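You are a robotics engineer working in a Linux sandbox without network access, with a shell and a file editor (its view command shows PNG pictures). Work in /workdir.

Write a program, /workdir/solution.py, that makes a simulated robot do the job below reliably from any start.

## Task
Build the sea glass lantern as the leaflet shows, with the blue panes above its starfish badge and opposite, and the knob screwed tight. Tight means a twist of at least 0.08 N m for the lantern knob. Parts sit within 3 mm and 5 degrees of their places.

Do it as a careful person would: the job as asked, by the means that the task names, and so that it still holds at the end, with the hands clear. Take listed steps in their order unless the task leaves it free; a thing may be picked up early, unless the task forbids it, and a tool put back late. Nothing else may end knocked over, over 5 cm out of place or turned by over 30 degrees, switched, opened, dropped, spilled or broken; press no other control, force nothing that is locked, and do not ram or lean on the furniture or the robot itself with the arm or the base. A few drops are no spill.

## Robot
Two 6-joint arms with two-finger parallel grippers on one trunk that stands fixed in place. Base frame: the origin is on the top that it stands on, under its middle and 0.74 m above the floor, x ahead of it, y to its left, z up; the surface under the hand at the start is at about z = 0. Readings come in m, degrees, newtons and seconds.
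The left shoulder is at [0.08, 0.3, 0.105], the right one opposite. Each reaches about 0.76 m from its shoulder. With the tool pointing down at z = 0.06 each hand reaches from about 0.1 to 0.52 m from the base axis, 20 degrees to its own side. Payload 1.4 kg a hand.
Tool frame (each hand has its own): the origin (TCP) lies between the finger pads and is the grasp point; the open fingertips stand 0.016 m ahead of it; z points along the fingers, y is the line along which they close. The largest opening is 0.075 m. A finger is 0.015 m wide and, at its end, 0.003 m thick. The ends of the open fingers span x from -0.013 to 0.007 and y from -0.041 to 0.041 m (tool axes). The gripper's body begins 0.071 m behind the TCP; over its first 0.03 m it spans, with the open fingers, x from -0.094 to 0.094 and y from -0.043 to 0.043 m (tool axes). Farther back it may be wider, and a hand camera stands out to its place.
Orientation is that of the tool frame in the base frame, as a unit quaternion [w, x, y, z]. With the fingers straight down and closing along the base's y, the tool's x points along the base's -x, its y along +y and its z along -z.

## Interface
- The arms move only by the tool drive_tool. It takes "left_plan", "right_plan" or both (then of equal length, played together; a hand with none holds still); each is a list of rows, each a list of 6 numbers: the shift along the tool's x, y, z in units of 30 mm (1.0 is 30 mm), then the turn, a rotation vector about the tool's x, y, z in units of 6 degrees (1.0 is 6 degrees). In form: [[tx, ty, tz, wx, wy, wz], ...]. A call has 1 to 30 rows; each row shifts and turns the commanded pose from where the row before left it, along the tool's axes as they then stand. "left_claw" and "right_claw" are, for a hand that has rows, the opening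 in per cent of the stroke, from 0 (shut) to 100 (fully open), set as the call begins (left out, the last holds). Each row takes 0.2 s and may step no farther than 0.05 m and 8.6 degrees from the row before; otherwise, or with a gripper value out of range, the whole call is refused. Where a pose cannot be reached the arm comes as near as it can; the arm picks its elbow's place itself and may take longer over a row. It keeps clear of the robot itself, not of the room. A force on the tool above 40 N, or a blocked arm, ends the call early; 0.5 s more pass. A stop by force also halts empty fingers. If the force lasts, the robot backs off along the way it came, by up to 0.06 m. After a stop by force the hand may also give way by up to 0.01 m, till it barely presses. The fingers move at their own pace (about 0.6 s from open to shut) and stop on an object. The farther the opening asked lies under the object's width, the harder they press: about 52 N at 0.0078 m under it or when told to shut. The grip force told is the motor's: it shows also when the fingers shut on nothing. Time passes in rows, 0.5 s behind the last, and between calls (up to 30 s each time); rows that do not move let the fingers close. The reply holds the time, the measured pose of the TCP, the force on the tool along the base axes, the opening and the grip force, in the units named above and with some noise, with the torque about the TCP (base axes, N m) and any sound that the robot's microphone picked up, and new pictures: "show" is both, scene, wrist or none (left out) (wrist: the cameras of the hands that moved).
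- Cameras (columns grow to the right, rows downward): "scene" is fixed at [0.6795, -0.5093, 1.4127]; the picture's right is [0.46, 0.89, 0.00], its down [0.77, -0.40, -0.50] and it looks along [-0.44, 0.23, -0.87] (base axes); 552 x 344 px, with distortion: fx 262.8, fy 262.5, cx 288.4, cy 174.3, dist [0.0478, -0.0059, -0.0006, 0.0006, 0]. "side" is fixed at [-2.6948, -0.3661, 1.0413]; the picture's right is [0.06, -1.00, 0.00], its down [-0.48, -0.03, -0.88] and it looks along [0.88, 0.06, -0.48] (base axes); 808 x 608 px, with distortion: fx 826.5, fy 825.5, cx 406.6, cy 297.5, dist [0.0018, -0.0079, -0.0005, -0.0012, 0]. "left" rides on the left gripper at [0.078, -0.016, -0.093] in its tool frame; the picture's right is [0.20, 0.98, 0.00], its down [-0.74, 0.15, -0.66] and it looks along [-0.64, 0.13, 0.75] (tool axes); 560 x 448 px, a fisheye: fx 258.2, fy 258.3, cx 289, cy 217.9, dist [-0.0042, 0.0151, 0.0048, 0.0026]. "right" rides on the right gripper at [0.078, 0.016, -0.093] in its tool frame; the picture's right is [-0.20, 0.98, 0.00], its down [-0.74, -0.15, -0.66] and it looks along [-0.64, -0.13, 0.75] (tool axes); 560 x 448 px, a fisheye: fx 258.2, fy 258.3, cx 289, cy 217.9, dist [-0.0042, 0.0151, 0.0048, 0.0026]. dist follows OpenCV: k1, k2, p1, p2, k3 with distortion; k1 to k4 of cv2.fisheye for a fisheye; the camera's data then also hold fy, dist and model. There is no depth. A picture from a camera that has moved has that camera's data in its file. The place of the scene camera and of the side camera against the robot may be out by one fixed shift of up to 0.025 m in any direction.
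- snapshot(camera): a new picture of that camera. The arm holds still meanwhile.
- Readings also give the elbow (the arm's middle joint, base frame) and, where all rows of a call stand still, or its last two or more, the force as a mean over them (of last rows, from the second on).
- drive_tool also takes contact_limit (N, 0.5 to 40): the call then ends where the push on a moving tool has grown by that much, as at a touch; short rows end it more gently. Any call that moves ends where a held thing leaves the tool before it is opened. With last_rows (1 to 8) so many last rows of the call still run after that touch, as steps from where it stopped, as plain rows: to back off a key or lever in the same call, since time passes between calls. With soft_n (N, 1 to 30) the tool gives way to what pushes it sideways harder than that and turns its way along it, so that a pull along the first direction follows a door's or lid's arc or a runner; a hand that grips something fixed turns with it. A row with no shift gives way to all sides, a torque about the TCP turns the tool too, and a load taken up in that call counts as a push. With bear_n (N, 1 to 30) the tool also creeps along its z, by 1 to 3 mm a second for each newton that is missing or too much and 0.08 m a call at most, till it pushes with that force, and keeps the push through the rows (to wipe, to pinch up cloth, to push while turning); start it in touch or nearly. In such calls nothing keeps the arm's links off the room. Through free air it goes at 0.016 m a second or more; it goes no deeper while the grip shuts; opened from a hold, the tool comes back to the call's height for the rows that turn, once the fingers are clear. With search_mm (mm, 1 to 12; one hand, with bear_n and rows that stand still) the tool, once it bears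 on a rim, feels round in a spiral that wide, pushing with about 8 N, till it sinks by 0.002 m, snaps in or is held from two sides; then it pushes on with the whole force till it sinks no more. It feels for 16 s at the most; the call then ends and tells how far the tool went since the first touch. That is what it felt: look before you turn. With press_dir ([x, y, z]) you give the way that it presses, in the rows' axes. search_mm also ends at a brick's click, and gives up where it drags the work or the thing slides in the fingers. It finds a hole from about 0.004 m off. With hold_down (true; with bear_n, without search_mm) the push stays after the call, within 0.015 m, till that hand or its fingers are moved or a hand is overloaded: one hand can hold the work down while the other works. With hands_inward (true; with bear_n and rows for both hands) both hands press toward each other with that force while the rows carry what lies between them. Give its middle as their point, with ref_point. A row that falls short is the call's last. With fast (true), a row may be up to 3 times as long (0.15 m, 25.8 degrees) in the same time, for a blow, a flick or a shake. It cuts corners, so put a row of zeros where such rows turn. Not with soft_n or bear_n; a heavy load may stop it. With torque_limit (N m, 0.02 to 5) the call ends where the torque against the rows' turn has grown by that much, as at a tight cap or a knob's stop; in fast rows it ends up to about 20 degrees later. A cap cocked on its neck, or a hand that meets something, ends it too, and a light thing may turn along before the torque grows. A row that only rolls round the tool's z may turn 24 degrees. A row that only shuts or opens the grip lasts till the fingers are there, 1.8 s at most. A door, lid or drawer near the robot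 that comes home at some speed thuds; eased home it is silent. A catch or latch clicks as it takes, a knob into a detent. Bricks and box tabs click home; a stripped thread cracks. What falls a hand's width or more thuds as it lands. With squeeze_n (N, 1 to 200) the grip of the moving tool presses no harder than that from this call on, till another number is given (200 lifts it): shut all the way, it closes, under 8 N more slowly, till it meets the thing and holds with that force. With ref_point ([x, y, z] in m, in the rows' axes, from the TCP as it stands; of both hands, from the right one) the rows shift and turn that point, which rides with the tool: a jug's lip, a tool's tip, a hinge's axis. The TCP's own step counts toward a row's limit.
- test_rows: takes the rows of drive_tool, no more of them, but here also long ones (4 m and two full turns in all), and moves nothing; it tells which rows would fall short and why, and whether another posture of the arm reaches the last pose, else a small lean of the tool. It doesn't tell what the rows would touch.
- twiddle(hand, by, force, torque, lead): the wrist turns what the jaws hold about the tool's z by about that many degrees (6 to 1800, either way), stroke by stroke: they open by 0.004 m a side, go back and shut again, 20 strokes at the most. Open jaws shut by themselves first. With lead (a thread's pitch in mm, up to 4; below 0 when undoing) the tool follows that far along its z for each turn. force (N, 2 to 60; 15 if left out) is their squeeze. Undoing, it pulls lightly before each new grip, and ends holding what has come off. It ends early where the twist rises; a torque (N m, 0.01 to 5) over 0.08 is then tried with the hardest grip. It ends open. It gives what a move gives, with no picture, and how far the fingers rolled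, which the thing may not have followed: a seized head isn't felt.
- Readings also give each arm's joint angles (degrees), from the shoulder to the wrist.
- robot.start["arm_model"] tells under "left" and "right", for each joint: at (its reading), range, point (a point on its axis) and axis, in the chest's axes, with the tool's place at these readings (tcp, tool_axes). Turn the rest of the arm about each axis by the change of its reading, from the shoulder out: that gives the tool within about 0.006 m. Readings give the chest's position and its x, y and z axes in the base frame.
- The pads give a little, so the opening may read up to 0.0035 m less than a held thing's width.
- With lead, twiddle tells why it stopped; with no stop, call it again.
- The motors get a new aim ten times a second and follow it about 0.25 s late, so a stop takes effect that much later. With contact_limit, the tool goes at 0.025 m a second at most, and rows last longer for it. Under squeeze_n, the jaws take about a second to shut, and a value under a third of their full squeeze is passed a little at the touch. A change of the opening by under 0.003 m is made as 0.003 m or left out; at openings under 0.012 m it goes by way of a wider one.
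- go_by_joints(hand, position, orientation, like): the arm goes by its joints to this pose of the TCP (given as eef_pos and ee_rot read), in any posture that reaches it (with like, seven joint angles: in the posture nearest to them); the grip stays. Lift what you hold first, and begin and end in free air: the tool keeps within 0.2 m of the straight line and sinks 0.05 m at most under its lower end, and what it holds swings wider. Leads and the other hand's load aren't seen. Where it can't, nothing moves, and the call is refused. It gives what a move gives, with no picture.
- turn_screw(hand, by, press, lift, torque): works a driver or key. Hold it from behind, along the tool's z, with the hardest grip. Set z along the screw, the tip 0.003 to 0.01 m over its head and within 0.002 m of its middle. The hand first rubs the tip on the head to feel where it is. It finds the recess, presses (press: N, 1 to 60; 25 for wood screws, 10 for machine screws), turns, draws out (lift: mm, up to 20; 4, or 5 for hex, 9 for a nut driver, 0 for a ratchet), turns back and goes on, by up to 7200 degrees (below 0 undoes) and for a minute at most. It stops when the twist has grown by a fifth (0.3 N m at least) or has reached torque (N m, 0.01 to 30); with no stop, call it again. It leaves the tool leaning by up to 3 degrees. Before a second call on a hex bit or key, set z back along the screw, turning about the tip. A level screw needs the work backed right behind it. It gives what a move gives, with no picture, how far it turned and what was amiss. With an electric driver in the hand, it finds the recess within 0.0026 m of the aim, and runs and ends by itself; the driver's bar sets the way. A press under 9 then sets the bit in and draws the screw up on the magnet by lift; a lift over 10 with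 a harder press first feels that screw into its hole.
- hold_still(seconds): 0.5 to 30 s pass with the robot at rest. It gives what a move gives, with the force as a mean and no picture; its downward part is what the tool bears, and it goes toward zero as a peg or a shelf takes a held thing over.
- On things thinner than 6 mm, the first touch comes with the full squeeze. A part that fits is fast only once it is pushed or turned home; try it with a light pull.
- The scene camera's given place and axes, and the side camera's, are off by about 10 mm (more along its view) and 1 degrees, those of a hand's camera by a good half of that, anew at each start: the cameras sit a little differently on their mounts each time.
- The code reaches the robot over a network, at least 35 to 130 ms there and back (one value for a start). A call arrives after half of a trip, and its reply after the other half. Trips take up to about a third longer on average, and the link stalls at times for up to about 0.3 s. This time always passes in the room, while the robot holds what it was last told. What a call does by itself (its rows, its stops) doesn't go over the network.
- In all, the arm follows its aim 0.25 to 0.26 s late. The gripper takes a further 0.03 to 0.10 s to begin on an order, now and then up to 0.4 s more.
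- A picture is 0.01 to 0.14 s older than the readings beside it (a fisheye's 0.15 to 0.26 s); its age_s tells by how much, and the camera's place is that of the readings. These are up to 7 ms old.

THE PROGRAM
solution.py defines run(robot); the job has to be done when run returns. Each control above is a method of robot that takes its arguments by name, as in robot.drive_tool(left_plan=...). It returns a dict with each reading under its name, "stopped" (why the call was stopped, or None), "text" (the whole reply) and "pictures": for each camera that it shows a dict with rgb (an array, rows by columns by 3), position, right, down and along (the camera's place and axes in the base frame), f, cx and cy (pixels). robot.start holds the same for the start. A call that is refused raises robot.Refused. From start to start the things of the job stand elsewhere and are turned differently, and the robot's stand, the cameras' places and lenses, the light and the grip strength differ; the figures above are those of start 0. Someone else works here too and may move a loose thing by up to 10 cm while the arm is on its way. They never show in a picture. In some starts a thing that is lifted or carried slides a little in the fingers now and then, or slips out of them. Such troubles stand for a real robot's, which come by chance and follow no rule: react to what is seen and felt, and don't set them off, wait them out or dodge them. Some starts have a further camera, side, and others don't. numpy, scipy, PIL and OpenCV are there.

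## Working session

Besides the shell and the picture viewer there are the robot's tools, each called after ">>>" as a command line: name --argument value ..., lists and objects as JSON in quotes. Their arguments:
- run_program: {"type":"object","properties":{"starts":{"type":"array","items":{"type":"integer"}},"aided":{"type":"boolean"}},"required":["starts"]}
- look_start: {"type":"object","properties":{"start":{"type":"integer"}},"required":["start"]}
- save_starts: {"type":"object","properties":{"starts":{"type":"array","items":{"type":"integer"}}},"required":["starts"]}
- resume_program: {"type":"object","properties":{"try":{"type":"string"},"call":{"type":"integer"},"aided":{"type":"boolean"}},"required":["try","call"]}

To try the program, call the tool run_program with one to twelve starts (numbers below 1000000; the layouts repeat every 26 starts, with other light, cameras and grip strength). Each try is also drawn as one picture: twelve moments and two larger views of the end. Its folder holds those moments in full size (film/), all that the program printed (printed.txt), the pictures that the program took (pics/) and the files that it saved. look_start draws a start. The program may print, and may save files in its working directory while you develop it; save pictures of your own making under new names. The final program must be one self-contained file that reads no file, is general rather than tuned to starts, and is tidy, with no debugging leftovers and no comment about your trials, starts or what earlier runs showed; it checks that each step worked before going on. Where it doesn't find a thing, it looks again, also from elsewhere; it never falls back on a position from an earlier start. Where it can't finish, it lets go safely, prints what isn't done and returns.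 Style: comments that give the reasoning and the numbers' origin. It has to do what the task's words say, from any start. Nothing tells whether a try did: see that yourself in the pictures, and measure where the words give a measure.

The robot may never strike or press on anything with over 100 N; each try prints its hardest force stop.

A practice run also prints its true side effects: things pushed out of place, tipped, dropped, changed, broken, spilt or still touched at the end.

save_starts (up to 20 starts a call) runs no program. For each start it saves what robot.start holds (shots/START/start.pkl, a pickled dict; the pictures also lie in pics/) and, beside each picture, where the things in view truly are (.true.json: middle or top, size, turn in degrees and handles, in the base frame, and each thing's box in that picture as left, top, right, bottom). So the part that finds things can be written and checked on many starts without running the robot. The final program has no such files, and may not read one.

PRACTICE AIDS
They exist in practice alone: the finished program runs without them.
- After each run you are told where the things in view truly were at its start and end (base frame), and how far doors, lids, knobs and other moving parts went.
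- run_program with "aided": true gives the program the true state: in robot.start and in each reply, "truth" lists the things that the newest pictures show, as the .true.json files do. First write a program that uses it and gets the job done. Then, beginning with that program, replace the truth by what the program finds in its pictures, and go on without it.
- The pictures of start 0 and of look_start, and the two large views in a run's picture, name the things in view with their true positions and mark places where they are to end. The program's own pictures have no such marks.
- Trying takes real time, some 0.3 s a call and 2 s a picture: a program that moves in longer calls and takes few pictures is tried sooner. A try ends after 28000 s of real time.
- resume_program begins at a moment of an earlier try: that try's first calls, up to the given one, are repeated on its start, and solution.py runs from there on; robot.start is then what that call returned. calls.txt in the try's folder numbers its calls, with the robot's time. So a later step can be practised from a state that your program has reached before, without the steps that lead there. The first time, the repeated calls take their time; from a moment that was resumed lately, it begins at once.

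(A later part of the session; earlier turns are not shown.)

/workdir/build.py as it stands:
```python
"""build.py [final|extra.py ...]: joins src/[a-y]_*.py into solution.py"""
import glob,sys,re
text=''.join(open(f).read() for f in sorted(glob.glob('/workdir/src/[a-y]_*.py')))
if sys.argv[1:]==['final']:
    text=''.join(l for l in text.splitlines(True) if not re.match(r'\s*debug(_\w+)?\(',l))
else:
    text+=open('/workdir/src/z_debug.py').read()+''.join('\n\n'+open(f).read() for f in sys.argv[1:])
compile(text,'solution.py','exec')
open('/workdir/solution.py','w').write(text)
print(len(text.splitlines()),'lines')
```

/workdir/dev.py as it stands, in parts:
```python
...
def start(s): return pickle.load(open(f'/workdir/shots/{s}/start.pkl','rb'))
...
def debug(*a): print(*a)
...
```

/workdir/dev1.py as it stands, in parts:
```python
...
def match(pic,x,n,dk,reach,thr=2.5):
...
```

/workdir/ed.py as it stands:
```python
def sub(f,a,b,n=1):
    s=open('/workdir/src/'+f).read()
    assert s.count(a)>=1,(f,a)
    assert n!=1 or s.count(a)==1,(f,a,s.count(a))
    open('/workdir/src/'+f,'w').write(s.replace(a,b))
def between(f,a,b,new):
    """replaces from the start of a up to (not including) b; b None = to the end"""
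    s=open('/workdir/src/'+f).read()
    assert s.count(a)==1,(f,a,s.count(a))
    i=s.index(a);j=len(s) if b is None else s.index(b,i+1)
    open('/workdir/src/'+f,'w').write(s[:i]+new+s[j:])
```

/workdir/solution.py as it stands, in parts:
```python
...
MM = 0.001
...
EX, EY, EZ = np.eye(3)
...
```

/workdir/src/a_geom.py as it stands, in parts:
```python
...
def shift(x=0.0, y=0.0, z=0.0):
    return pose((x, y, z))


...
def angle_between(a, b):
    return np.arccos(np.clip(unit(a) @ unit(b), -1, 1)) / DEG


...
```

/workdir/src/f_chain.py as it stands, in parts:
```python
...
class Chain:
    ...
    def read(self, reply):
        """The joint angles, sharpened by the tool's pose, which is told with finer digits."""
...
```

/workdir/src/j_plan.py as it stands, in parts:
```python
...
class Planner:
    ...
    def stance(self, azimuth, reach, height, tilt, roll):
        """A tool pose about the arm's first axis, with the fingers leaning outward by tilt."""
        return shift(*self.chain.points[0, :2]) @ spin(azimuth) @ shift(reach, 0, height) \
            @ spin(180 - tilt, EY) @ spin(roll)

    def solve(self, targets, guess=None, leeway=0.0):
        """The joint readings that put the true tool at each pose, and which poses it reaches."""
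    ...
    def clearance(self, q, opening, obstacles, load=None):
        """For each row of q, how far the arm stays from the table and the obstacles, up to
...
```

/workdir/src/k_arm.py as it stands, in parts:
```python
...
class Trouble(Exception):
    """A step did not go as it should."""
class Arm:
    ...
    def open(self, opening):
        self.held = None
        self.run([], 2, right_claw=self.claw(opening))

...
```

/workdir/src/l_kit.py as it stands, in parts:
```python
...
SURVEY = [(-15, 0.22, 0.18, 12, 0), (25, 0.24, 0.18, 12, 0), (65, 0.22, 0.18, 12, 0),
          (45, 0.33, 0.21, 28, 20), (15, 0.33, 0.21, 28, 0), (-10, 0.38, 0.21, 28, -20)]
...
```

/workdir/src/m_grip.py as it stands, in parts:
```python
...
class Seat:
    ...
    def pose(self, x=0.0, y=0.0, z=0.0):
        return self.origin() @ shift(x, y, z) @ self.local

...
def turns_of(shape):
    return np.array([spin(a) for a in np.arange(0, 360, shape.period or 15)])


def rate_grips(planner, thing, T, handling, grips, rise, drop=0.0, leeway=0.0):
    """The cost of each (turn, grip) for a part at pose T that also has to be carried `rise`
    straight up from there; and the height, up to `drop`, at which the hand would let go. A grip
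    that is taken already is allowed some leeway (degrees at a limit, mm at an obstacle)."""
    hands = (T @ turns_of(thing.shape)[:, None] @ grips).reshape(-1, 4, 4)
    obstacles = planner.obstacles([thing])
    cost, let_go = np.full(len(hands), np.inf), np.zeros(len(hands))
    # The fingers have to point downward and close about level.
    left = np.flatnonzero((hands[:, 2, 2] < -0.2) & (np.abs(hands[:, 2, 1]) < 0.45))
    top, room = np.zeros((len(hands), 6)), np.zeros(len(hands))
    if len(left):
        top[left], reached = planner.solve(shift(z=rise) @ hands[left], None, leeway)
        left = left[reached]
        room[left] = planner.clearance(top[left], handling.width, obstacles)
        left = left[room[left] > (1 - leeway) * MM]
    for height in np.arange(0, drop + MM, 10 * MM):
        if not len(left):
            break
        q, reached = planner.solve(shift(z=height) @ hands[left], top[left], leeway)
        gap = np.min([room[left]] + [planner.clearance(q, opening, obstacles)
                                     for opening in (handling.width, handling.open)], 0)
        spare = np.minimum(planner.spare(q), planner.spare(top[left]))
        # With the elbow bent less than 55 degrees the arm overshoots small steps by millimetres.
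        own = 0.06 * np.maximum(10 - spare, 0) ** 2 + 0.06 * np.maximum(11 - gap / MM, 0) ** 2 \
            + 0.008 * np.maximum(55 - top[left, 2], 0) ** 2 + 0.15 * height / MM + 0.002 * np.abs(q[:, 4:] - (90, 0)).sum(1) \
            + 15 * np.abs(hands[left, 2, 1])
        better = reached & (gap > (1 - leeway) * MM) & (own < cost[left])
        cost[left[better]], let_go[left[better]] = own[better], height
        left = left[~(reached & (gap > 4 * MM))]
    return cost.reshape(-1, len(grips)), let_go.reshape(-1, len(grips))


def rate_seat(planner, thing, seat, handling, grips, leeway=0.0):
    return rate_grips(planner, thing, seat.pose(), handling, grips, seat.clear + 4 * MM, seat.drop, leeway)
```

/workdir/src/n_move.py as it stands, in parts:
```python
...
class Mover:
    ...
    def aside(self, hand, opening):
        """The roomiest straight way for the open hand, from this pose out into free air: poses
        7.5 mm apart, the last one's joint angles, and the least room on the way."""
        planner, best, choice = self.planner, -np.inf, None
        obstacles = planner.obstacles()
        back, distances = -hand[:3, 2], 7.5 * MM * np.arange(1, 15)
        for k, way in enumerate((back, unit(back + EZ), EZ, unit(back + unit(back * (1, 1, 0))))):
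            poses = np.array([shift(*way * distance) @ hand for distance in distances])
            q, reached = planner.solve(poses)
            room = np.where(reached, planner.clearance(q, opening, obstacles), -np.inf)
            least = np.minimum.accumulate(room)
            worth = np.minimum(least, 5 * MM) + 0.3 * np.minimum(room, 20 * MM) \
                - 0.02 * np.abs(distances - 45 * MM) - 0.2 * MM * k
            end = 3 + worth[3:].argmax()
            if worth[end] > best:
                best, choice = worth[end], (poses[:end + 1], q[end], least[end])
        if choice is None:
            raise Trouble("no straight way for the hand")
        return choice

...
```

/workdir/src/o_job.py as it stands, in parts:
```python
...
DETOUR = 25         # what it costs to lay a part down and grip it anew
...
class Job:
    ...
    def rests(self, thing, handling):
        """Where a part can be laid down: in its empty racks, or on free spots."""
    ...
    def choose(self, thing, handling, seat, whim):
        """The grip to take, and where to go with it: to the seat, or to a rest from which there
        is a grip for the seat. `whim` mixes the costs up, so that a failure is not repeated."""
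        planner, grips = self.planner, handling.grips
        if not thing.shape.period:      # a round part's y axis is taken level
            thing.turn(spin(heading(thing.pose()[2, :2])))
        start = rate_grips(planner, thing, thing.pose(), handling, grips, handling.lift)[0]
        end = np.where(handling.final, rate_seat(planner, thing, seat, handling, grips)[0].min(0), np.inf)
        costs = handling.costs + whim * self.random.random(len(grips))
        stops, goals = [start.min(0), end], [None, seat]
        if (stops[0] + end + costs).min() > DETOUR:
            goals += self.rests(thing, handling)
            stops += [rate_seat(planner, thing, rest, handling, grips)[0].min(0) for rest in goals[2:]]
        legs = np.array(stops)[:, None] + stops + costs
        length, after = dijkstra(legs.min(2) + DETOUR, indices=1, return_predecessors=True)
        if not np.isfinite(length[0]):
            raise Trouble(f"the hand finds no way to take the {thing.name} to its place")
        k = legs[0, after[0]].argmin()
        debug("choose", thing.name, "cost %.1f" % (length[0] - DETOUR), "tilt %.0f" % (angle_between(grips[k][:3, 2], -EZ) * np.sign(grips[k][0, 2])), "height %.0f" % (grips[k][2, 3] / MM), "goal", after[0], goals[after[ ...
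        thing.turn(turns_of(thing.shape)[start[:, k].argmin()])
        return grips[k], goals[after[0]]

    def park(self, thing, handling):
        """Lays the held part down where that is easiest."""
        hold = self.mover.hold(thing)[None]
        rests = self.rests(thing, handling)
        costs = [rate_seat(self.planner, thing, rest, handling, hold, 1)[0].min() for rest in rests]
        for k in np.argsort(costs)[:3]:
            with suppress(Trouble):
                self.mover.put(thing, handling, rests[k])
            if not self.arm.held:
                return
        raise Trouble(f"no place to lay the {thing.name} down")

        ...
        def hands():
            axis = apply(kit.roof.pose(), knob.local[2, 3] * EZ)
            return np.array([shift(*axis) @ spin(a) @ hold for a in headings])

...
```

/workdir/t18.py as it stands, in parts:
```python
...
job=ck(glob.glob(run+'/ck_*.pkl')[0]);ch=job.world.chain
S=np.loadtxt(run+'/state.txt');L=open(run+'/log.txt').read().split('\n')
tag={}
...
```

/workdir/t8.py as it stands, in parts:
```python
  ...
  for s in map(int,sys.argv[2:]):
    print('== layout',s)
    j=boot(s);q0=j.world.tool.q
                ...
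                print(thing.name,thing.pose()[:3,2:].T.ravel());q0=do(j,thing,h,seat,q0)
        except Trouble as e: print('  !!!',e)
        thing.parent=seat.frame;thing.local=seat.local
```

```bash
cd /workdir && python - <<'E'
from ed import *
sub('m_grip.py','''        left = left[room[left] > (1 - leeway) * MM]
''','''        left = left[room[left] > (1 - leeway) * MM]
    if len(left):       # the open hand should be able to come and go along its fingers
        q, reached = planner.solve(shift(z=drop + 10 * MM) @ hands[left] @ shift(z=-30 * MM), top[left])
        cramped[left] = ~reached | (planner.clearance(q, handling.open, obstacles) < 3 * MM)
''')
sub('m_grip.py','''    top, room = np.zeros((len(hands), 6)), np.zeros(len(hands))
''','''    top, room, cramped = np.zeros((len(hands), 6)), np.zeros(len(hands)), np.zeros(len(hands))
''')
sub('m_grip.py','''            + 15 * np.abs(hands[left, 2, 1])''','''            + 15 * np.abs(hands[left, 2, 1]) + 8 * cramped[left]''')
sub('n_move.py','''opening, obstacles), -np.inf)''','''opening, obstacles), -1)''')
sub('n_move.py','''        if choice is None:
            raise Trouble("no straight way for the hand")
''','')
between('o_job.py','        stops, goals = [start.min(0), end]','    def park(','''        stops, goals, turns = [start.min(0), end], [None, seat], turns_of(thing.shape)
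        for _ in range(40):
            stops[0] = start.min(0)
            if len(goals) == 2 and (stops[0] + end + costs).min() > DETOUR:
                goals += self.rests(thing, handling)
                stops += [rate_seat(planner, thing, rest, handling, grips)[0].min(0) for rest in goals[2:]]
            legs = np.array(stops)[:, None] + stops + costs
            length, after = dijkstra(legs.min(2) + DETOUR, indices=1, return_predecessors=True)
            if not np.isfinite(length[0]):
                break
            k = legs[0, after[0]].argmin()
            turn = start[:, k].argmin()
            if self.mover.aside(thing.pose() @ turns[turn] @ grips[k], handling.open)[2] > 1 * MM:
                debug("choose", thing.name, "cost %.1f" % (length[0] - DETOUR), "tilt %.0f" % (angle_between(grips[k][:3, 2], -EZ) * np.sign(grips[k][0, 2])), "height %.0f" % (grips[k][2, 3] / MM), "goal", after[0], goals[after[0]].pose()[:3, 2:].T.ravel().round(2))
                thing.turn(turns[turn])
                return grips[k], goals[after[0]]
            start[turn, k] = np.inf
        raise Trouble(f"the hand finds no way to take the {thing.name} to its place")

''')
s=open('t8.py').read()
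s=s.replace("        except Trouble as e","            else: q0=j.planner.solve(j.planner.stance(*SURVEY[0])[None])[0][0]\n        except Trouble as e")
open('t8.py','w').write(s)
E
show(){ cat $* | sed 's/goal \([0-9]*\) \[ *\S* *\S* *\(\S*\) .*/goal \1 up \2/; s/ letgo.*t / t /; s/  */ /g; s/\[.*\]//; s/vant 2,2//; s/choose //' | grep -v "^[a-z ]*$" | tr '\n' '|' | sed 's/== layout/\n== layout/g'; }
(python t8.py candle,knob 3 19 11 > v/a.txt 2>&1 & python t8.py candle,knob 10 16 22 > v/b.txt 2>&1; wait); show v/a.txt v/b.txt; python t5.py post,pane,frame,roof 1 | grep choose | cut -c1-60
```

```text
== layout 3|candle holder cost 3.5 tilt 0 height 28 goal 1 up 1.|  paths 1 1 room 37.5 8.3 8.3 up 20 t 2.7 0.2 |candle cost 32.7 tilt -105 height 23 goal 11 up 0.|  paths 1 2 room 52.5 12.3 12.3 up 20 t 5.0 0.5 |candle cost 6.4 tilt -50 height 43 goal 1 up 1.|  paths 1 2 room 37.5 12.3 12.3 up 20 t 0.8 0.5 |knob cost 48.5 tilt 135 height 11 goal 7 up -0.03|  paths 1 1 room 45.0 10.5 9.3 up 20 t 3.7 0.2 |knob cost 14.4 tilt 65 height 22 goal 1 up 1.|  paths 1 2 room 37.5 6.7 12.7 up 20 t 0.7 0.6 |
== layout 19|candle holder cost 3.4 tilt 0 height 28 goal 1 up 1.|  paths 1 2 room 45.0 8.3 8.3 up 20 t 2.4 0.3 |candle cost 32.6 tilt -105 height 23 goal 11 up 0.|  paths 1 2 room 52.5 12.3 12.3 up 20 t 5.4 0.3 |candle cost 6.4 tilt -50 height 43 goal 1 up 1.|  paths 1 1 room 37.5 12.3 12.3 up 20 t 1.1 0.3 |knob cost 49.7 tilt 135 height 11 goal 7 up -0.03|  paths 1 1 room 37.5 10.4 9.3 up 20 t 4.8 0.3 |knob cost 15.4 tilt 65 height 22 goal 1 up 1.|  paths 1 2 room 30.0 6.4 12.7 up 20 t 0.7 0.5 |
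== layout 11|candle holder cost 3.6 tilt 0 height 28 goal 1 up 1.|  paths 1 2 room 67.5 8.3 8.3 up 20 t 1.7 0.3 |candle cost 3.5 tilt -30 height 43 goal 1 up 1.|  paths 1 2 room 45.0 12.4 12.4 up 20 t 0.9 0.3 |knob cost 26.4 tilt -30 height 29 goal 2 up 1.|  paths 1 2 room 45.0 12.7 12.7 up 20 t 2.7 0.3 |knob cost 0.2 tilt 35 height 26 goal 1 up 1.|  paths 1 2 room 37.5 12.5 12.5 up 20 t 0.6 0.2 |
== layout 10|candle holder cost 3.8 tilt 0 height 28 goal 1 up 1.|  paths 1 2 room 45.0 8.3 8.3 up 20 t 2.8 0.4 |candle cost 2.8 tilt -10 height 41 goal 1 up 1.|  paths 1 2 room 45.0 12.6 12.6 up 20 t 2.0 0.3 |knob cost 39.2 tilt -120 height 16 goal 13 up -0.03|  paths 1 2 room 45.0 10.2 9.2 up 20 t 3.8 0.5 |knob cost 8.6 tilt 60 height 23 goal 1 up 1.|  paths 2 2 room 45.0 8.5 12.7 up 20 t 0.5 0.6 |
== layout 16|candle holder cost 3.5 tilt 0 height 28 goal 1 up 1.|  paths 1 1 room 75.0 8.3 8.3 up 20 t 2.7 0.3 |candle cost 32.4 tilt -105 height 23 goal 12 up 0.|  paths 1 2 room 45.0 12.3 12.3 up 20 t 5.1 0.5 |candle cost 6.3 tilt -50 height 43 goal 1 up 1.|  paths 1 2 room 37.5 12.4 12.3 up 20 t 1.2 0.5 |knob cost 0.2 tilt 35 height 26 goal 1 up 1.|  paths 1 2 room 45.0 12.5 12.5 up 20 t 1.4 0.4 |
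== layout 22|candle holder cost 3.6 tilt 0 height 28 goal 1 up 1.|  paths 1 1 room 67.5 8.3 8.3 up 20 t 2.7 0.2 |candle cost 7.3 tilt -10 height 41 goal 1 up 1.|  paths 2 2 room 45.0 7.0 12.6 up 20 t 2.1 3.0 |knob cost 0.2 tilt 35 height 26 goal 1 up 1.|  paths 2 2 room 45.0 13.0 12.5 up 20 t 1.2 0.6 |choose lantern post cost 9.7 tilt 68 height 98 goal 1 [ 0.  
choose lantern post cost 11.9 tilt 54 height 111 goal 1 [ 0.
choose lantern post cost 6.7 tilt 46 height 82 goal 1 [ 0.  
choose lantern post cost 5.4 tilt 36 height 73 goal 1 [ 0.  
choose blue mosaic pane cost 11.6 tilt 55 height 65 goal 1 [
choose blue mosaic pane cost 5.7 tilt 55 height 85 goal 1 [ 
choose green mosaic pane cost 1.3 tilt 30 height 87 goal 1 [
choose green mosaic pane cost 1.1 tilt 25 height 87 goal 1 [
choose lantern top frame cost 4.2 tilt -20 height 21 goal 1 
choose lantern roof cost 2.2 tilt 30 height 53 goal 1 [ 0.  
```

```bash
cd /workdir && cat > sum.py <<'E'
"""sum.py NNN : digest of the logs of one run_program call"""
import sys,glob,re
for d in sorted(glob.glob('runs/%03d_*'%int(sys.argv[1])),key=lambda d:int(d.split('start')[1])):
    s=int(d.split('start')[1]);out='';t=0;n=0;call=0;fmax=0;strokes=[]
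    def flush():
        global out,n
        if n>1: out+='x%d'%n
        n=0
    for l in open(d+'/log.txt'):
        m=re.match(r'  #(\d+) t(\d+) .*F \[(.*?)\]',l)
        if m:
            call,t=int(m[1]),int(m[2]);f=sum(float(x)**2 for x in m[3].split())**.5
            if f>16: out+=' <%dN#%d>'%(f,call)
        elif l.startswith('====='): flush();out+=' '+l.split()[-1][:3]
        elif l.startswith('TRIAL'): n+=1
        elif l.startswith('choose') and ' goal 1 ' not in l: flush();out+='(rest)'
        elif l.startswith('TROUBLE'): flush();out+=' [#%d %s]'%(call,l[8:].strip().replace('the ','')[:48])
        elif l.startswith('refind') and float(l.split('moved')[1].split()[0])>12: out+=' {%s}'%l[7:].strip()
        elif l.startswith('stroke'): strokes.append(l)
        elif l.startswith(('GAVE','DONE')): flush();out+=' '+l.strip()[:60]
    if strokes: out+=' strokes %d last %s'%(len(strokes),' '.join('%s/%s'%(x.split()[3],x.split()[5]) for x in strokes[-4:]))
    p=open(d+'/printed.txt').read() if glob.glob(d+'/printed.txt') else ''
    if 'Traceback' in p or 'Error' in p: out+=' ERR '+p.strip()[-300:]
    print('%d(L%d) t%d:'%(s,s%26,t),out)
E
python build.py
```

```text
2546 lines
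```

>>> run_program --starts '[104,105,107,108,109,110,114,115,120,126]'

```text
start 104: the program ran to its end; ended at 965 s after 387 calls; force stops 0; side effects: none; picture: runs/024_start104/film.png
truly, at the start (base frame, m): lantern post middle [0.587, -0.454, 0.069], turned -45.0 degrees; lantern post middle [0.626, -0.414, 0.069], turned -45.0 degrees; lantern post middle [0.666, -0.375, 0.069], turned -45.0 degrees; lantern post middle [0.706, -0.335, 0.069], turned -45.0 degrees; blue mosaic pane middle [0.253, 0.117, 0.055], turned -45.0 degrees; green mosaic pane middle [0.134, -0.001, 0.055], turned -45.0 degrees; green mosaic pane middle [0.214, 0.078, 0.055], turned -45.0 degrees; blue mosaic pane middle [0.174, 0.038, 0.055], turned -45.0 degrees; brass candle holder middle [0.209, -0.063, 0.019], turned -45.0 degrees; battery candle middle [0.26, -0.115, 0.037], turned -45.0 degrees; lantern top frame middle [0.319, -0.004, 0.013], turned -45.0 degrees; lantern roof middle [0.576, -0.265, 0.039], turned -45.0 degrees; lantern knob middle [0.415, -0.378, 0.014], turned -37.0 degrees; lantern base middle [0.398, -0.175, 0.019], turned -45.0 degrees; lantern post board middle [0.578, -0.327, 0.012], turned -45.0 degrees; lantern pane board middle [0.246, 0.006, 0.011], turned -45.0 degrees
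truly, at the end (base frame, m): lantern post middle [0.33, -0.174, 0.075], turned 45.0 degrees; lantern post middle [0.398, -0.243, 0.075], turned 45.0 degrees; lantern post middle [0.466, -0.175, 0.075], turned 45.0 degrees; blue mosaic pane middle [0.364, -0.208, 0.079], turned 134.0 degrees; green mosaic pane middle [0.431, -0.209, 0.079], turned -136.0 degrees; green mosaic pane middle [0.365, -0.14, 0.079], turned -136.0 degrees; blue mosaic pane middle [0.432, -0.141, 0.079], turned 134.0 degrees; brass candle holder middle [0.398, -0.175, 0.043], turned 79.0 degrees; battery candle middle [0.398, -0.176, 0.065], turned -4.0 degrees; lantern top frame middle [0.398, -0.175, 0.132], turned -46.0 degrees; lantern roof middle [0.398, -0.175, 0.159], turned -47.0 degrees; lantern knob middle [0.398, -0.175, 0.197], turned 25.0 degrees; lantern base middle [0.398, -0.175, 0.019], turned -45.0 degrees; lantern pane board middle [0.246, 0.005, 0.011], turned -46.0 degrees; lantern leaflet middle [0.555, 0.055, 0.133], turned -45.0 degrees; lantern post board middle [0.579, -0.327, 0.012], turned -45.0 degrees

start 105: the program ran to its end; ended at 1078 s after 422 calls; force stops 0; side effects: none; picture: runs/024_start105/film.png
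truly, at the start (base frame, m): lantern post middle [0.587, -0.454, 0.069], turned -45.0 degrees; lantern post middle [0.626, -0.414, 0.069], turned -45.0 degrees; lantern post middle [0.666, -0.375, 0.069], turned -45.0 degrees; lantern post middle [0.706, -0.335, 0.069], turned -45.0 degrees; blue mosaic pane middle [0.255, 0.122, 0.055], turned -44.0 degrees; green mosaic pane middle [0.138, 0.001, 0.055], turned -44.0 degrees; green mosaic pane middle [0.216, 0.081, 0.055], turned -44.0 degrees; blue mosaic pane middle [0.177, 0.041, 0.055], turned -44.0 degrees; brass candle holder middle [0.213, -0.059, 0.019], turned -44.0 degrees; battery candle middle [0.265, -0.11, 0.037], turned -44.0 degrees; lantern top frame middle [0.322, 0.002, 0.013], turned -44.0 degrees; lantern roof middle [0.576, -0.265, 0.039], turned -45.0 degrees; lantern knob middle [0.5, -0.325, 0.024], turned -1.0 degrees; lantern base middle [0.398, -0.175, 0.019], turned -45.0 degrees; lantern post board middle [0.578, -0.327, 0.012], turned -45.0 degrees; lantern pane board middle [0.249, 0.01, 0.011], turned -44.0 degrees
truly, at the end (base frame, m): lantern post middle [0.33, -0.175, 0.075], turned 45.0 degrees; lantern post middle [0.398, -0.243, 0.075], turned 45.0 degrees; lantern post middle [0.398, -0.106, 0.075], turned 45.0 degrees; lantern post middle [0.466, -0.175, 0.075], turned 45.0 degrees; blue mosaic pane middle [0.364, -0.208, 0.079], turned 135.0 degrees; green mosaic pane middle [0.432, -0.209, 0.079], turned -135.0 degrees; green mosaic pane middle [0.364, -0.141, 0.079], turned -135.0 degrees; blue mosaic pane middle [0.432, -0.14, 0.079], turned 135.0 degrees; lantern top frame middle [0.398, -0.174, 0.132], turned 135.0 degrees; lantern roof middle [0.397,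 -0.174, 0.159], turned -45.0 degrees; lantern knob middle [0.397, -0.174, 0.197], turned 6.0 degrees; lantern base middle [0.398, -0.175, 0.019], turned -45.0 degrees; lantern pane board middle [0.249, 0.01, 0.011], turned -44.0 degrees; lantern leaflet middle [0.555, 0.06, 0.133], turned -45.0 degrees; lantern post board middle [0.579, -0.327, 0.012], turned -45.0 degrees
Stopped: stopped in row 18 (right hand): the held thing left the tool; the commanded pose is now the measured one. Not done: tighten the knob

start 107: the program ran to its end; ended at 1087 s after 444 calls; force stops 0; side effects: none; picture: runs/024_start107/film.png
truly, at the start (base frame, m): lantern post middle [0.587, -0.454, 0.069], turned -45.0 degrees; lantern post middle [0.626, -0.414, 0.069], turned -45.0 degrees; lantern post middle [0.666, -0.375, 0.069], turned -45.0 degrees; lantern post middle [0.706, -0.335, 0.069], turned -45.0 degrees; blue mosaic pane middle [0.253, 0.117, 0.055], turned -45.0 degrees; green mosaic pane middle [0.134, -0.001, 0.055], turned -45.0 degrees; green mosaic pane middle [0.214, 0.078, 0.055], turned -45.0 degrees; blue mosaic pane middle [0.174, 0.038, 0.055], turned -45.0 degrees; brass candle holder middle [0.209, -0.063, 0.019], turned -45.0 degrees; battery candle middle [0.207, -0.188, 0.019], turned 141.0 degrees; lantern top frame middle [0.319, -0.004, 0.013], turned -45.0 degrees; lantern roof middle [0.538, -0.315, 0.039], turned 133.0 degrees; lantern knob middle [0.399, -0.407, 0.016], turned -62.0 degrees; lantern base middle [0.398, -0.175, 0.019], turned -45.0 degrees; lantern post board middle [0.578, -0.327, 0.012], turned -45.0 degrees; lantern pane board middle [0.246, 0.006, 0.011], turned -45.0 degrees
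truly, at the end (base frame, m): lantern post middle [0.33, -0.174, 0.075], turned 45.0 degrees; lantern post middle [0.398, -0.243, 0.075], turned 45.0 degrees; lantern post middle [0.398, -0.107, 0.075], turned 45.0 degrees; lantern post middle [0.466, -0.175, 0.075], turned 45.0 degrees; blue mosaic pane middle [0.364, -0.208, 0.079], turned 134.0 degrees; green mosaic pane middle [0.432, -0.209, 0.079], turned -136.0 degrees; green mosaic pane middle [0.365, -0.14, 0.079], turned -136.0 degrees; blue mosaic pane middle [0.433, -0.141, 0.079], turned 134.0 degrees; battery candle middle [0.398, -0.174, 0.065], turned 47.0 degrees; lantern top frame middle [0.398, -0.175, 0.132], turned -46.0 degrees; lantern roof middle [0.398, -0.175, 0.159], turned 133.0 degrees; lantern knob middle [0.398, -0.175, 0.197], turned -49.0 degrees; lantern base middle [0.398, -0.175, 0.019], turned -45.0 degrees; lantern pane board middle [0.246, 0.006, 0.011], turned -45.0 degrees; lantern post board middle [0.579, -0.327, 0.012], turned -45.0 degrees; lantern leaflet middle [0.582, 0.009, 0.133], turned -45.0 degrees

start 108: the program ran to its end; ended at 1117 s after 455 calls; force stops 0; side effects: none; picture: runs/024_start108/film.png
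truly, at the start (base frame, m): lantern post middle [0.587, -0.525, 0.069], turned -45.0 degrees; lantern post middle [0.626, -0.485, 0.069], turned -45.0 degrees; lantern post middle [0.666, -0.445, 0.069], turned -45.0 degrees; lantern post middle [0.706, -0.406, 0.069], turned -45.0 degrees; blue mosaic pane middle [0.253, 0.047, 0.055], turned -45.0 degrees; green mosaic pane middle [0.134, -0.072, 0.055], turned -45.0 degrees; green mosaic pane middle [0.214, 0.007, 0.055], turned -45.0 degrees; blue mosaic pane middle [0.174, -0.033, 0.055], turned -45.0 degrees; brass candle holder middle [0.082, -0.084, 0.017], turned -134.0 degrees; battery candle middle [0.247, -0.208, 0.037], turned 53.0 degrees; lantern top frame middle [0.319, -0.074, 0.013], turned -45.0 degrees; lantern roof middle [0.576, -0.336, 0.039], turned -45.0 degrees; lantern knob middle [0.455, -0.383, 0.024], turned -170.0 degrees; lantern pane board middle [0.246, -0.065, 0.011], turned -45.0 degrees; lantern leaflet middle [0.567, -0.03, 0.133], turned -46.0 degrees; lantern base middle [0.398, -0.245, 0.019], turned -45.0 degrees
truly, at the end (base frame, m): lantern post middle [0.33, -0.245, 0.075], turned 45.0 degrees; lantern post middle [0.398, -0.313, 0.075], turned -45.0 degrees; lantern post middle [0.398, -0.177, 0.075], turned 45.0 degrees; lantern post middle [0.466, -0.246, 0.075], turned 45.0 degrees; blue mosaic pane middle [0.364, -0.279, 0.079], turned 134.0 degrees; green mosaic pane middle [0.432, -0.28, 0.079], turned -136.0 degrees; green mosaic pane middle [0.365, -0.211, 0.079], turned -136.0 degrees; blue mosaic pane middle [0.433, -0.212, 0.079], turned 134.0 degrees; brass candle holder middle [0.397, -0.245, 0.043], turned 32.0 degrees; battery candle middle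 [0.397, -0.245, 0.065], turned 41.0 degrees; lantern top frame middle [0.398, -0.245, 0.132], turned -46.0 degrees; lantern roof middle [0.398, -0.245, 0.159], turned -47.0 degrees; lantern knob middle [0.398, -0.245, 0.197], turned 175.0 degrees; lantern base middle [0.398, -0.245, 0.019], turned -45.0 degrees; lantern pane board middle [0.246, -0.065, 0.011], turned -45.0 degrees; lantern post board middle [0.579, -0.397, 0.012], turned -45.0 degrees

start 109: the program ran to its end; ended at 999 s after 412 calls; force stops 0; side effects: none; picture: runs/024_start109/film.png
truly, at the start (base frame, m): lantern post middle [0.605, -0.469, 0.069], turned -42.0 degrees; lantern post middle [0.642, -0.427, 0.069], turned -42.0 degrees; lantern post middle [0.679, -0.386, 0.069], turned -42.0 degrees; lantern post middle [0.717, -0.344, 0.069], turned -42.0 degrees; blue mosaic pane middle [0.265, 0.113, 0.055], turned -47.0 degrees; green mosaic pane middle [0.142, -0.001, 0.055], turned -47.0 degrees; green mosaic pane middle [0.224, 0.075, 0.055], turned -47.0 degrees; blue mosaic pane middle [0.183, 0.037, 0.055], turned -47.0 degrees; brass candle holder middle [0.214, -0.065, 0.019], turned -47.0 degrees; battery candle middle [0.264, -0.119, 0.037], turned -47.0 degrees; lantern top frame middle [0.326, -0.01, 0.013], turned -47.0 degrees; lantern roof middle [0.625, -0.301, 0.039], turned 142.0 degrees; lantern knob middle [0.473, -0.346, 0.024], turned 171.0 degrees; lantern base middle [0.398, -0.175, 0.019], turned -45.0 degrees; lantern post board middle [0.589, -0.343, 0.012], turned -42.0 degrees; lantern pane board middle [0.254, 0.002, 0.011], turned -47.0 degrees
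truly, at the end (base frame, m): lantern post middle [0.33, -0.174, 0.075], turned 46.0 degrees; lantern post middle [0.398, -0.242, 0.075], turned 45.0 degrees; lantern post middle [0.398, -0.107, 0.075], turned 45.0 degrees; lantern post middle [0.466, -0.175, 0.075], turned 45.0 degrees; blue mosaic pane middle [0.364, -0.208, 0.079], turned 134.0 degrees; green mosaic pane middle [0.432, -0.209, 0.079], turned -136.0 degrees; green mosaic pane middle [0.365, -0.14, 0.079], turned -136.0 degrees; blue mosaic pane middle [0.433, -0.141, 0.079], turned 134.0 degrees; battery candle middle [0.398, -0.176, 0.065], turned 26.0 degrees; lantern top frame middle [0.398, -0.175, 0.132], turned -46.0 degrees; lantern roof middle [0.398, -0.175, 0.159], turned -137.0 degrees; lantern knob middle [0.398, -0.175, 0.197], turned -166.0 degrees; lantern base middle [0.398, -0.175, 0.019], turned -45.0 degrees; lantern pane board middle [0.254, 0.002, 0.011], turned -47.0 degrees; lantern leaflet middle [0.572, 0.042, 0.133], turned -44.0 degrees; lantern post board middle [0.589, -0.343, 0.012], turned -42.0 degrees

start 110: the program ran to its end; ended at 1064 s after 432 calls; force stops 0; side effects: none; picture: runs/024_start110/film.png
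truly, at the start (base frame, m): lantern post middle [0.587, -0.454, 0.069], turned -45.0 degrees; lantern post middle [0.626, -0.414, 0.069], turned -45.0 degrees; lantern post middle [0.666, -0.375, 0.069], turned -45.0 degrees; lantern post middle [0.706, -0.335, 0.069], turned -45.0 degrees; blue mosaic pane middle [0.253, 0.117, 0.055], turned -45.0 degrees; green mosaic pane middle [0.134, -0.001, 0.055], turned -45.0 degrees; green mosaic pane middle [0.214, 0.078, 0.055], turned -45.0 degrees; blue mosaic pane middle [0.174, 0.038, 0.055], turned -45.0 degrees; brass candle holder middle [0.209, -0.063, 0.019], turned -45.0 degrees; battery candle middle [0.26, -0.115, 0.037], turned -45.0 degrees; lantern top frame middle [0.319, -0.004, 0.013], turned -45.0 degrees; lantern roof middle [0.613, -0.291, 0.039], turned 35.0 degrees; lantern knob middle [0.43, -0.337, 0.024], turned -19.0 degrees; lantern base middle [0.398, -0.175, 0.019], turned -45.0 degrees; lantern post board middle [0.578, -0.327, 0.012], turned -45.0 degrees; lantern pane board middle [0.246, 0.006, 0.011], turned -45.0 degrees
truly, at the end (base frame, m): lantern post middle [0.33, -0.175, 0.075], turned 45.0 degrees; lantern post middle [0.398, -0.243, 0.075], turned 45.0 degrees; lantern post middle [0.398, -0.107, 0.075], turned 45.0 degrees; lantern post middle [0.466, -0.175, 0.075], turned 45.0 degrees; blue mosaic pane middle [0.365, -0.208, 0.079], turned 135.0 degrees; green mosaic pane middle [0.432, -0.209, 0.079], turned -135.0 degrees; green mosaic pane middle [0.365, -0.14, 0.079], turned -135.0 degrees; blue mosaic pane middle [0.432, -0.141, 0.079], turned 135.0 degrees; brass candle holder middle [0.397, -0.175, 0.043], turned 77.0 degrees; battery candle middle [0.397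, -0.174, 0.065], turned -90.0 degrees; lantern top frame middle [0.399, -0.175, 0.132], turned -45.0 degrees; lantern roof middle [0.4, -0.174, 0.159], turned 45.0 degrees; lantern knob middle [0.4, -0.174, 0.197], turned 10.0 degrees; lantern base middle [0.398, -0.175, 0.019], turned -45.0 degrees; lantern pane board middle [0.246, 0.006, 0.011], turned -45.0 degrees; lantern post board middle [0.579, -0.327, 0.012], turned -45.0 degrees
Stopped: stopped in row 19 (right hand): the held thing left the tool; the commanded pose is now the measured one. Not done: tighten the knob

start 114: the program ran to its end; ended at 758 s after 341 calls; force stops 0; side effects: none; picture: runs/024_start114/film.png
truly, at the start (base frame, m): lantern post middle [0.587, -0.454, 0.069], turned -45.0 degrees; lantern post middle [0.626, -0.414, 0.069], turned -45.0 degrees; lantern post middle [0.666, -0.375, 0.069], turned -45.0 degrees; lantern post middle [0.706, -0.335, 0.069], turned -45.0 degrees; blue mosaic pane middle [0.253, 0.117, 0.055], turned -45.0 degrees; green mosaic pane middle [0.134, -0.001, 0.055], turned -45.0 degrees; green mosaic pane middle [0.214, 0.078, 0.055], turned -45.0 degrees; blue mosaic pane middle [0.174, 0.038, 0.055], turned -45.0 degrees; brass candle holder middle [0.209, -0.063, 0.019], turned -45.0 degrees; battery candle middle [0.26, -0.115, 0.037], turned -45.0 degrees; lantern top frame middle [0.303, -0.006, 0.013], turned 132.0 degrees; lantern roof middle [0.576, -0.265, 0.039], turned -45.0 degrees; lantern knob middle [0.407, -0.398, 0.016], turned -76.0 degrees; lantern base middle [0.398, -0.175, 0.019], turned -45.0 degrees; lantern post board middle [0.578, -0.327, 0.012], turned -45.0 degrees; lantern pane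 board middle [0.246, 0.006, 0.011], turned -45.0 degrees
truly, at the end (base frame, m): lantern post middle [0.587, -0.454, 0.069], turned -45.0 degrees; lantern post middle [0.626, -0.414, 0.069], turned -45.0 degrees; lantern post middle [0.666, -0.375, 0.069], turned -45.0 degrees; lantern post middle [0.706, -0.335, 0.069], turned -45.0 degrees; blue mosaic pane middle [0.253, 0.117, 0.055], turned -45.0 degrees; green mosaic pane middle [0.134, -0.001, 0.055], turned -45.0 degrees; green mosaic pane middle [0.214, 0.078, 0.055], turned -45.0 degrees; blue mosaic pane middle [0.174, 0.038, 0.055], turned -45.0 degrees; brass candle holder middle [0.397, -0.175, 0.043], turned 85.0 degrees; battery candle middle [0.397, -0.175, 0.065], turned -155.0 degrees; lantern top frame middle [0.303, -0.006, 0.013], turned 132.0 degrees; lantern roof middle [0.576, -0.265, 0.039], turned -45.0 degrees; lantern knob middle [0.407, -0.398, 0.016], turned -76.0 degrees; lantern base middle [0.398, -0.175, 0.019], turned -45.0 degrees; lantern pane board middle [0.246, 0.006, 0.011], turned -45.0 degrees; lantern post board middle [0.578, -0.327, 0.012], turned -45.0 degrees
Stopped: candle: the candle is not to be seen. Not done: fit the candle, fit the post, fit the post, fit the post, fit the post, fit the blue pane, fit the blue pane, fit the green pane, fit the green pane, fit the top frame, fit the roof, fit the knob, tighten the knob

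start 115: the program ran to its end; ended at 682 s after 313 calls; force stops 0; side effects: none; picture: runs/024_start115/film.png
truly, at the start (base frame, m): lantern post middle [0.587, -0.454, 0.069], turned -45.0 degrees; lantern post middle [0.626, -0.414, 0.069], turned -45.0 degrees; lantern post middle [0.666, -0.375, 0.069], turned -45.0 degrees; lantern post middle [0.706, -0.335, 0.069], turned -45.0 degrees; blue mosaic pane middle [0.253, 0.117, 0.055], turned -45.0 degrees; green mosaic pane middle [0.134, -0.001, 0.055], turned -45.0 degrees; green mosaic pane middle [0.214, 0.078, 0.055], turned -45.0 degrees; blue mosaic pane middle [0.174, 0.038, 0.055], turned -45.0 degrees; brass candle holder middle [0.209, -0.063, 0.019], turned -45.0 degrees; battery candle middle [0.21, -0.151, 0.033], turned 115.0 degrees; lantern top frame middle [0.32, -0.032, 0.013], turned -131.0 degrees; lantern roof middle [0.576, -0.265, 0.039], turned -45.0 degrees; lantern knob middle [0.451, -0.363, 0.024], turned -39.0 degrees; lantern base middle [0.398, -0.175, 0.019], turned -45.0 degrees; lantern post board middle [0.578, -0.327, 0.012], turned -45.0 degrees; lantern pane board middle [0.246, 0.006, 0.011], turned -45.0 degrees
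truly, at the end (base frame, m): lantern post middle [0.33, -0.175, 0.075], turned 45.0 degrees; lantern post middle [0.398, -0.242, 0.075], turned 45.0 degrees; lantern post middle [0.398, -0.103, 0.076], turned 45.0 degrees; lantern post middle [0.469, -0.177, 0.076], turned 45.0 degrees; blue mosaic pane middle [0.257, 0.119, 0.055], turned -47.0 degrees; green mosaic pane middle [0.136, 0.003, 0.055], turned -47.0 degrees; green mosaic pane middle [0.217, 0.08, 0.055], turned -47.0 degrees; blue mosaic pane middle [0.438, -0.137, 0.088], turned 140.0 degrees; brass candle holder middle [0.398, -0.175, 0.043], turned 32.0 degrees; battery candle middle [0.398, -0.175, 0.065], turned -10.0 degrees; lantern top frame middle [0.321, -0.032, 0.013], turned -132.0 degrees; lantern roof middle [0.577, -0.265, 0.039], turned -45.0 degrees; lantern knob middle [0.452, -0.364, 0.024], turned -39.0 degrees; lantern base middle [0.398, -0.175, 0.019], turned -45.0 degrees; lantern pane board middle [0.247, 0.007, 0.011], turned -46.0 degrees; lantern post board middle [0.579, -0.327, 0.012], turned -45.0 degrees
Stopped: blue pane: the blue pane is not where it was. Not done: fit the blue pane, fit the blue pane, fit the green pane, fit the green pane, fit the top frame, fit the roof, fit the knob, tighten the knob

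start 120: the program ran to its end; ended at 276 s after 110 calls; force stops 0; side effects: none; picture: runs/024_start120/film.png
truly, at the start (base frame, m): lantern post middle [0.587, -0.454, 0.069], turned -45.0 degrees; lantern post middle [0.626, -0.414, 0.069], turned -45.0 degrees; lantern post middle [0.666, -0.375, 0.069], turned -45.0 degrees; lantern post middle [0.706, -0.335, 0.069], turned -45.0 degrees; blue mosaic pane middle [0.253, 0.117, 0.055], turned -45.0 degrees; green mosaic pane middle [0.134, -0.001, 0.055], turned -45.0 degrees; green mosaic pane middle [0.214, 0.078, 0.055], turned -45.0 degrees; blue mosaic pane middle [0.174, 0.038, 0.055], turned -45.0 degrees; brass candle holder middle [0.209, -0.063, 0.019], turned -45.0 degrees; battery candle middle [0.237, -0.211, 0.019], turned -39.0 degrees; lantern top frame middle [0.319, -0.004, 0.013], turned -45.0 degrees; lantern roof middle [0.576, -0.265, 0.039], turned -45.0 degrees; lantern knob middle [0.496, -0.381, 0.024], turned -83.0 degrees; lantern base middle [0.398, -0.175, 0.019], turned -45.0 degrees; lantern post board middle [0.578, -0.327, 0.012], turned -45.0 degrees; lantern pane board middle [0.246, 0.006, 0.011], turned -45.0 degrees
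truly, at the end (base frame, m): lantern post middle [0.587, -0.454, 0.069], turned -45.0 degrees; lantern post middle [0.626, -0.414, 0.069], turned -45.0 degrees; lantern post middle [0.666, -0.375, 0.069], turned -45.0 degrees; lantern post middle [0.706, -0.335, 0.069], turned -45.0 degrees; blue mosaic pane middle [0.253, 0.117, 0.055], turned -45.0 degrees; green mosaic pane middle [0.134, -0.001, 0.055], turned -45.0 degrees; green mosaic pane middle [0.214, 0.078, 0.055], turned -45.0 degrees; blue mosaic pane middle [0.174, 0.038, 0.055], turned -45.0 degrees; brass candle holder middle [0.398, -0.175, 0.043], turned 55.0 degrees; battery candle middle [0.167, -0.239, 0.019], turned 115.0 degrees; lantern top frame middle [0.319, -0.004, 0.013], turned -45.0 degrees; lantern roof middle [0.576, -0.265, 0.039], turned -45.0 degrees; lantern knob middle [0.496, -0.381, 0.024], turned -83.0 degrees; lantern base middle [0.398, -0.175, 0.019], turned -45.0 degrees; lantern pane board middle [0.246, 0.006, 0.011], turned -45.0 degrees; lantern leaflet middle [0.554, 0.042, 0.133], turned -44.0 degrees
Stopped: candle: the hand finds no way to take the candle to its place. Not done: fit the candle, fit the post, fit the post, fit the post, fit the post, fit the blue pane, fit the blue pane, fit the green pane, fit the green pane, fit the top frame, fit the roof, fit the knob, tighten the knob

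start 126: the program ran to its end; ended at 1018 s after 420 calls; force stops 0; side effects: none; picture: runs/024_start126/film.png
truly, at the start (base frame, m): lantern post middle [0.588, -0.528, 0.069], turned -43.0 degrees; lantern post middle [0.626, -0.487, 0.069], turned -43.0 degrees; lantern post middle [0.665, -0.447, 0.069], turned -43.0 degrees; lantern post middle [0.703, -0.406, 0.069], turned -43.0 degrees; blue mosaic pane middle [0.253, 0.047, 0.055], turned -45.0 degrees; green mosaic pane middle [0.134, -0.072, 0.055], turned -45.0 degrees; green mosaic pane middle [0.214, 0.007, 0.055], turned -45.0 degrees; blue mosaic pane middle [0.174, -0.033, 0.055], turned -45.0 degrees; brass candle holder middle [0.209, -0.134, 0.019], turned -45.0 degrees; battery candle middle [0.095, -0.108, 0.033], turned -92.0 degrees; lantern top frame middle [0.319, -0.074, 0.013], turned -45.0 degrees; lantern roof middle [0.572, -0.34, 0.039], turned -43.0 degrees; lantern knob middle [0.466, -0.416, 0.024], turned 66.0 degrees; lantern pane board middle [0.246, -0.065, 0.011], turned -45.0 degrees; lantern base middle [0.398, -0.245, 0.019], turned -45.0 degrees
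truly, at the end (base frame, m): lantern post middle [0.33, -0.245, 0.075], turned 45.0 degrees; lantern post middle [0.398, -0.313, 0.075], turned -45.0 degrees; lantern post middle [0.398, -0.177, 0.075], turned 45.0 degrees; lantern post middle [0.466, -0.245, 0.075], turned 45.0 degrees; blue mosaic pane middle [0.365, -0.279, 0.079], turned 135.0 degrees; green mosaic pane middle [0.432, -0.28, 0.079], turned -135.0 degrees; green mosaic pane middle [0.365, -0.211, 0.079], turned -135.0 degrees; blue mosaic pane middle [0.433, -0.212, 0.079], turned 135.0 degrees; brass candle holder middle [0.397, -0.245, 0.043], turned -48.0 degrees; battery candle middle [0.397, -0.244, 0.065], turned -156.0 degrees; lantern top frame middle [0.399, -0.245, 0.132], turned -46.0 degrees; lantern roof middle [0.399, -0.245, 0.159], turned -46.0 degrees; lantern knob middle [0.399, -0.245, 0.197], turned 74.0 degrees; lantern base middle [0.398, -0.245, 0.019], turned -45.0 degrees; lantern pane board middle [0.246, -0.065, 0.011], turned -45.0 degrees; lantern post board middle [0.577, -0.401, 0.012], turned -43.0 degrees
```

```bash
cd /workdir; python sum.py 24
```

```text
104(L0) t965:  hol can pos pos pos pos pan pan pan pan fra roo kno DONE strokes 22 last 0.06/2.5 0.06/2.3 0.63/2.0 0.3/1.9
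105(L1) t1078:  hol can pos pos pos pos pan pan pan pan fra roo kno [#377 stopped in row 20 (right hand): held thing left ] [#398 stopped in row 23 (right hand): held thing left ] [#418 stopped in row 18 (right hand): held thing left ] GAVE UP stopped in row 18 (right hand): the held thing left  strokes 23 last 0.08/2.5 0.71/2.2 0.72/1.9 0.28/1.9
107(L3) t1087:  hol can(rest)x2 posx2 pos pos pos pan pan pan pan fra roo kno(rest)(rest)x2 DONE strokes 22 last 0.06/2.5 0.03/2.1 0.24/2.0 0.29/1.9
108(L4) t1117:  hol can pos pos pos posx2 pan pan pan pan frax10 [#273 top frame does not go in] roo knox2 DONE strokes 22 last 0.06/2.6 0.1/2.3 0.38/2.0 0.33/2.0
109(L5) t999:  hol can posx4 pos pos pos pan pan pan pan fra roo kno DONE strokes 22 last 0.06/2.6 0.03/2.4 0.25/2.2 0.27/2.0
110(L6) t1064:  hol can pos pos pos pos pan pan panx2 pan fra roo kno [#392 stopped in row 19 (right hand): held thing left ] [#413 stopped in row 19 (right hand): held thing left ] [#428 stopped in row 19 (right hand): held thing left ] GAVE UP stopped in row 19 (right hand): the held thing left  strokes 22 last 0.08/2.2 0.04/1.9 0.58/1.7 0.2/1.8
114(L10) t758:  hol can [#59 it does not sit in its place] [#99 candle is not to be seen] [#139 candle is not to be seen] [#179 candle is not to be seen] [#219 candle is not to be seen] [#259 candle is not to be seen] [#299 candle is not to be seen] [#339 candle is not to be seen] GAVE UP candle: the candle is not to be seen
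115(L11) t682:  hol can pos pos pos pos panx4 [#181 it does not sit in its place] {blue pane moved 29.7 tilt 5}(rest) [#193 blue pane is not where it was] {blue pane moved 36.4 tilt 6}(rest) [#205 no room for fingers at blue pane] {blue pane moved 37.6 tilt 7}(rest) [#217 blue pane is not where it was] {blue pane moved 41.0 tilt 7} [#245 blue pane is not where it was] {blue pane moved 90.4 tilt 1}(rest) [#287 blue pane is not where it was] {blue pane moved 87.4 tilt 16} [#299 no room for fingers at blue pane] {blue pane moved 69.7 tilt 2}(rest) [#311 blue pane is not where it was] GAVE UP blue pane: the blue pane is not where it was
120(L16) t276:  hol can(rest) [#38 candle is not where it was] {candle moved 78.1 tilt 89} [#48 hand finds no way to take candle to its place] [#58 hand finds no way to take candle to its place] [#68 hand finds no way to take candle to its place] [#78 hand finds no way to take candle to its place] [#88 hand finds no way to take candle to its place] [#98 hand finds no way to take candle to its place] [#108 hand finds no way to take candle to its place] GAVE UP candle: the hand finds no way to take the candle to 
126(L22) t1018:  hol canx2 pos pos pos pos <16N#130>x2 pan pan pan pan fra [#230 base is not where it was] roo knox3 DONE strokes 22 last 0.1/2.6 0.09/2.4 0.32/2.2 0.41/2.1
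```

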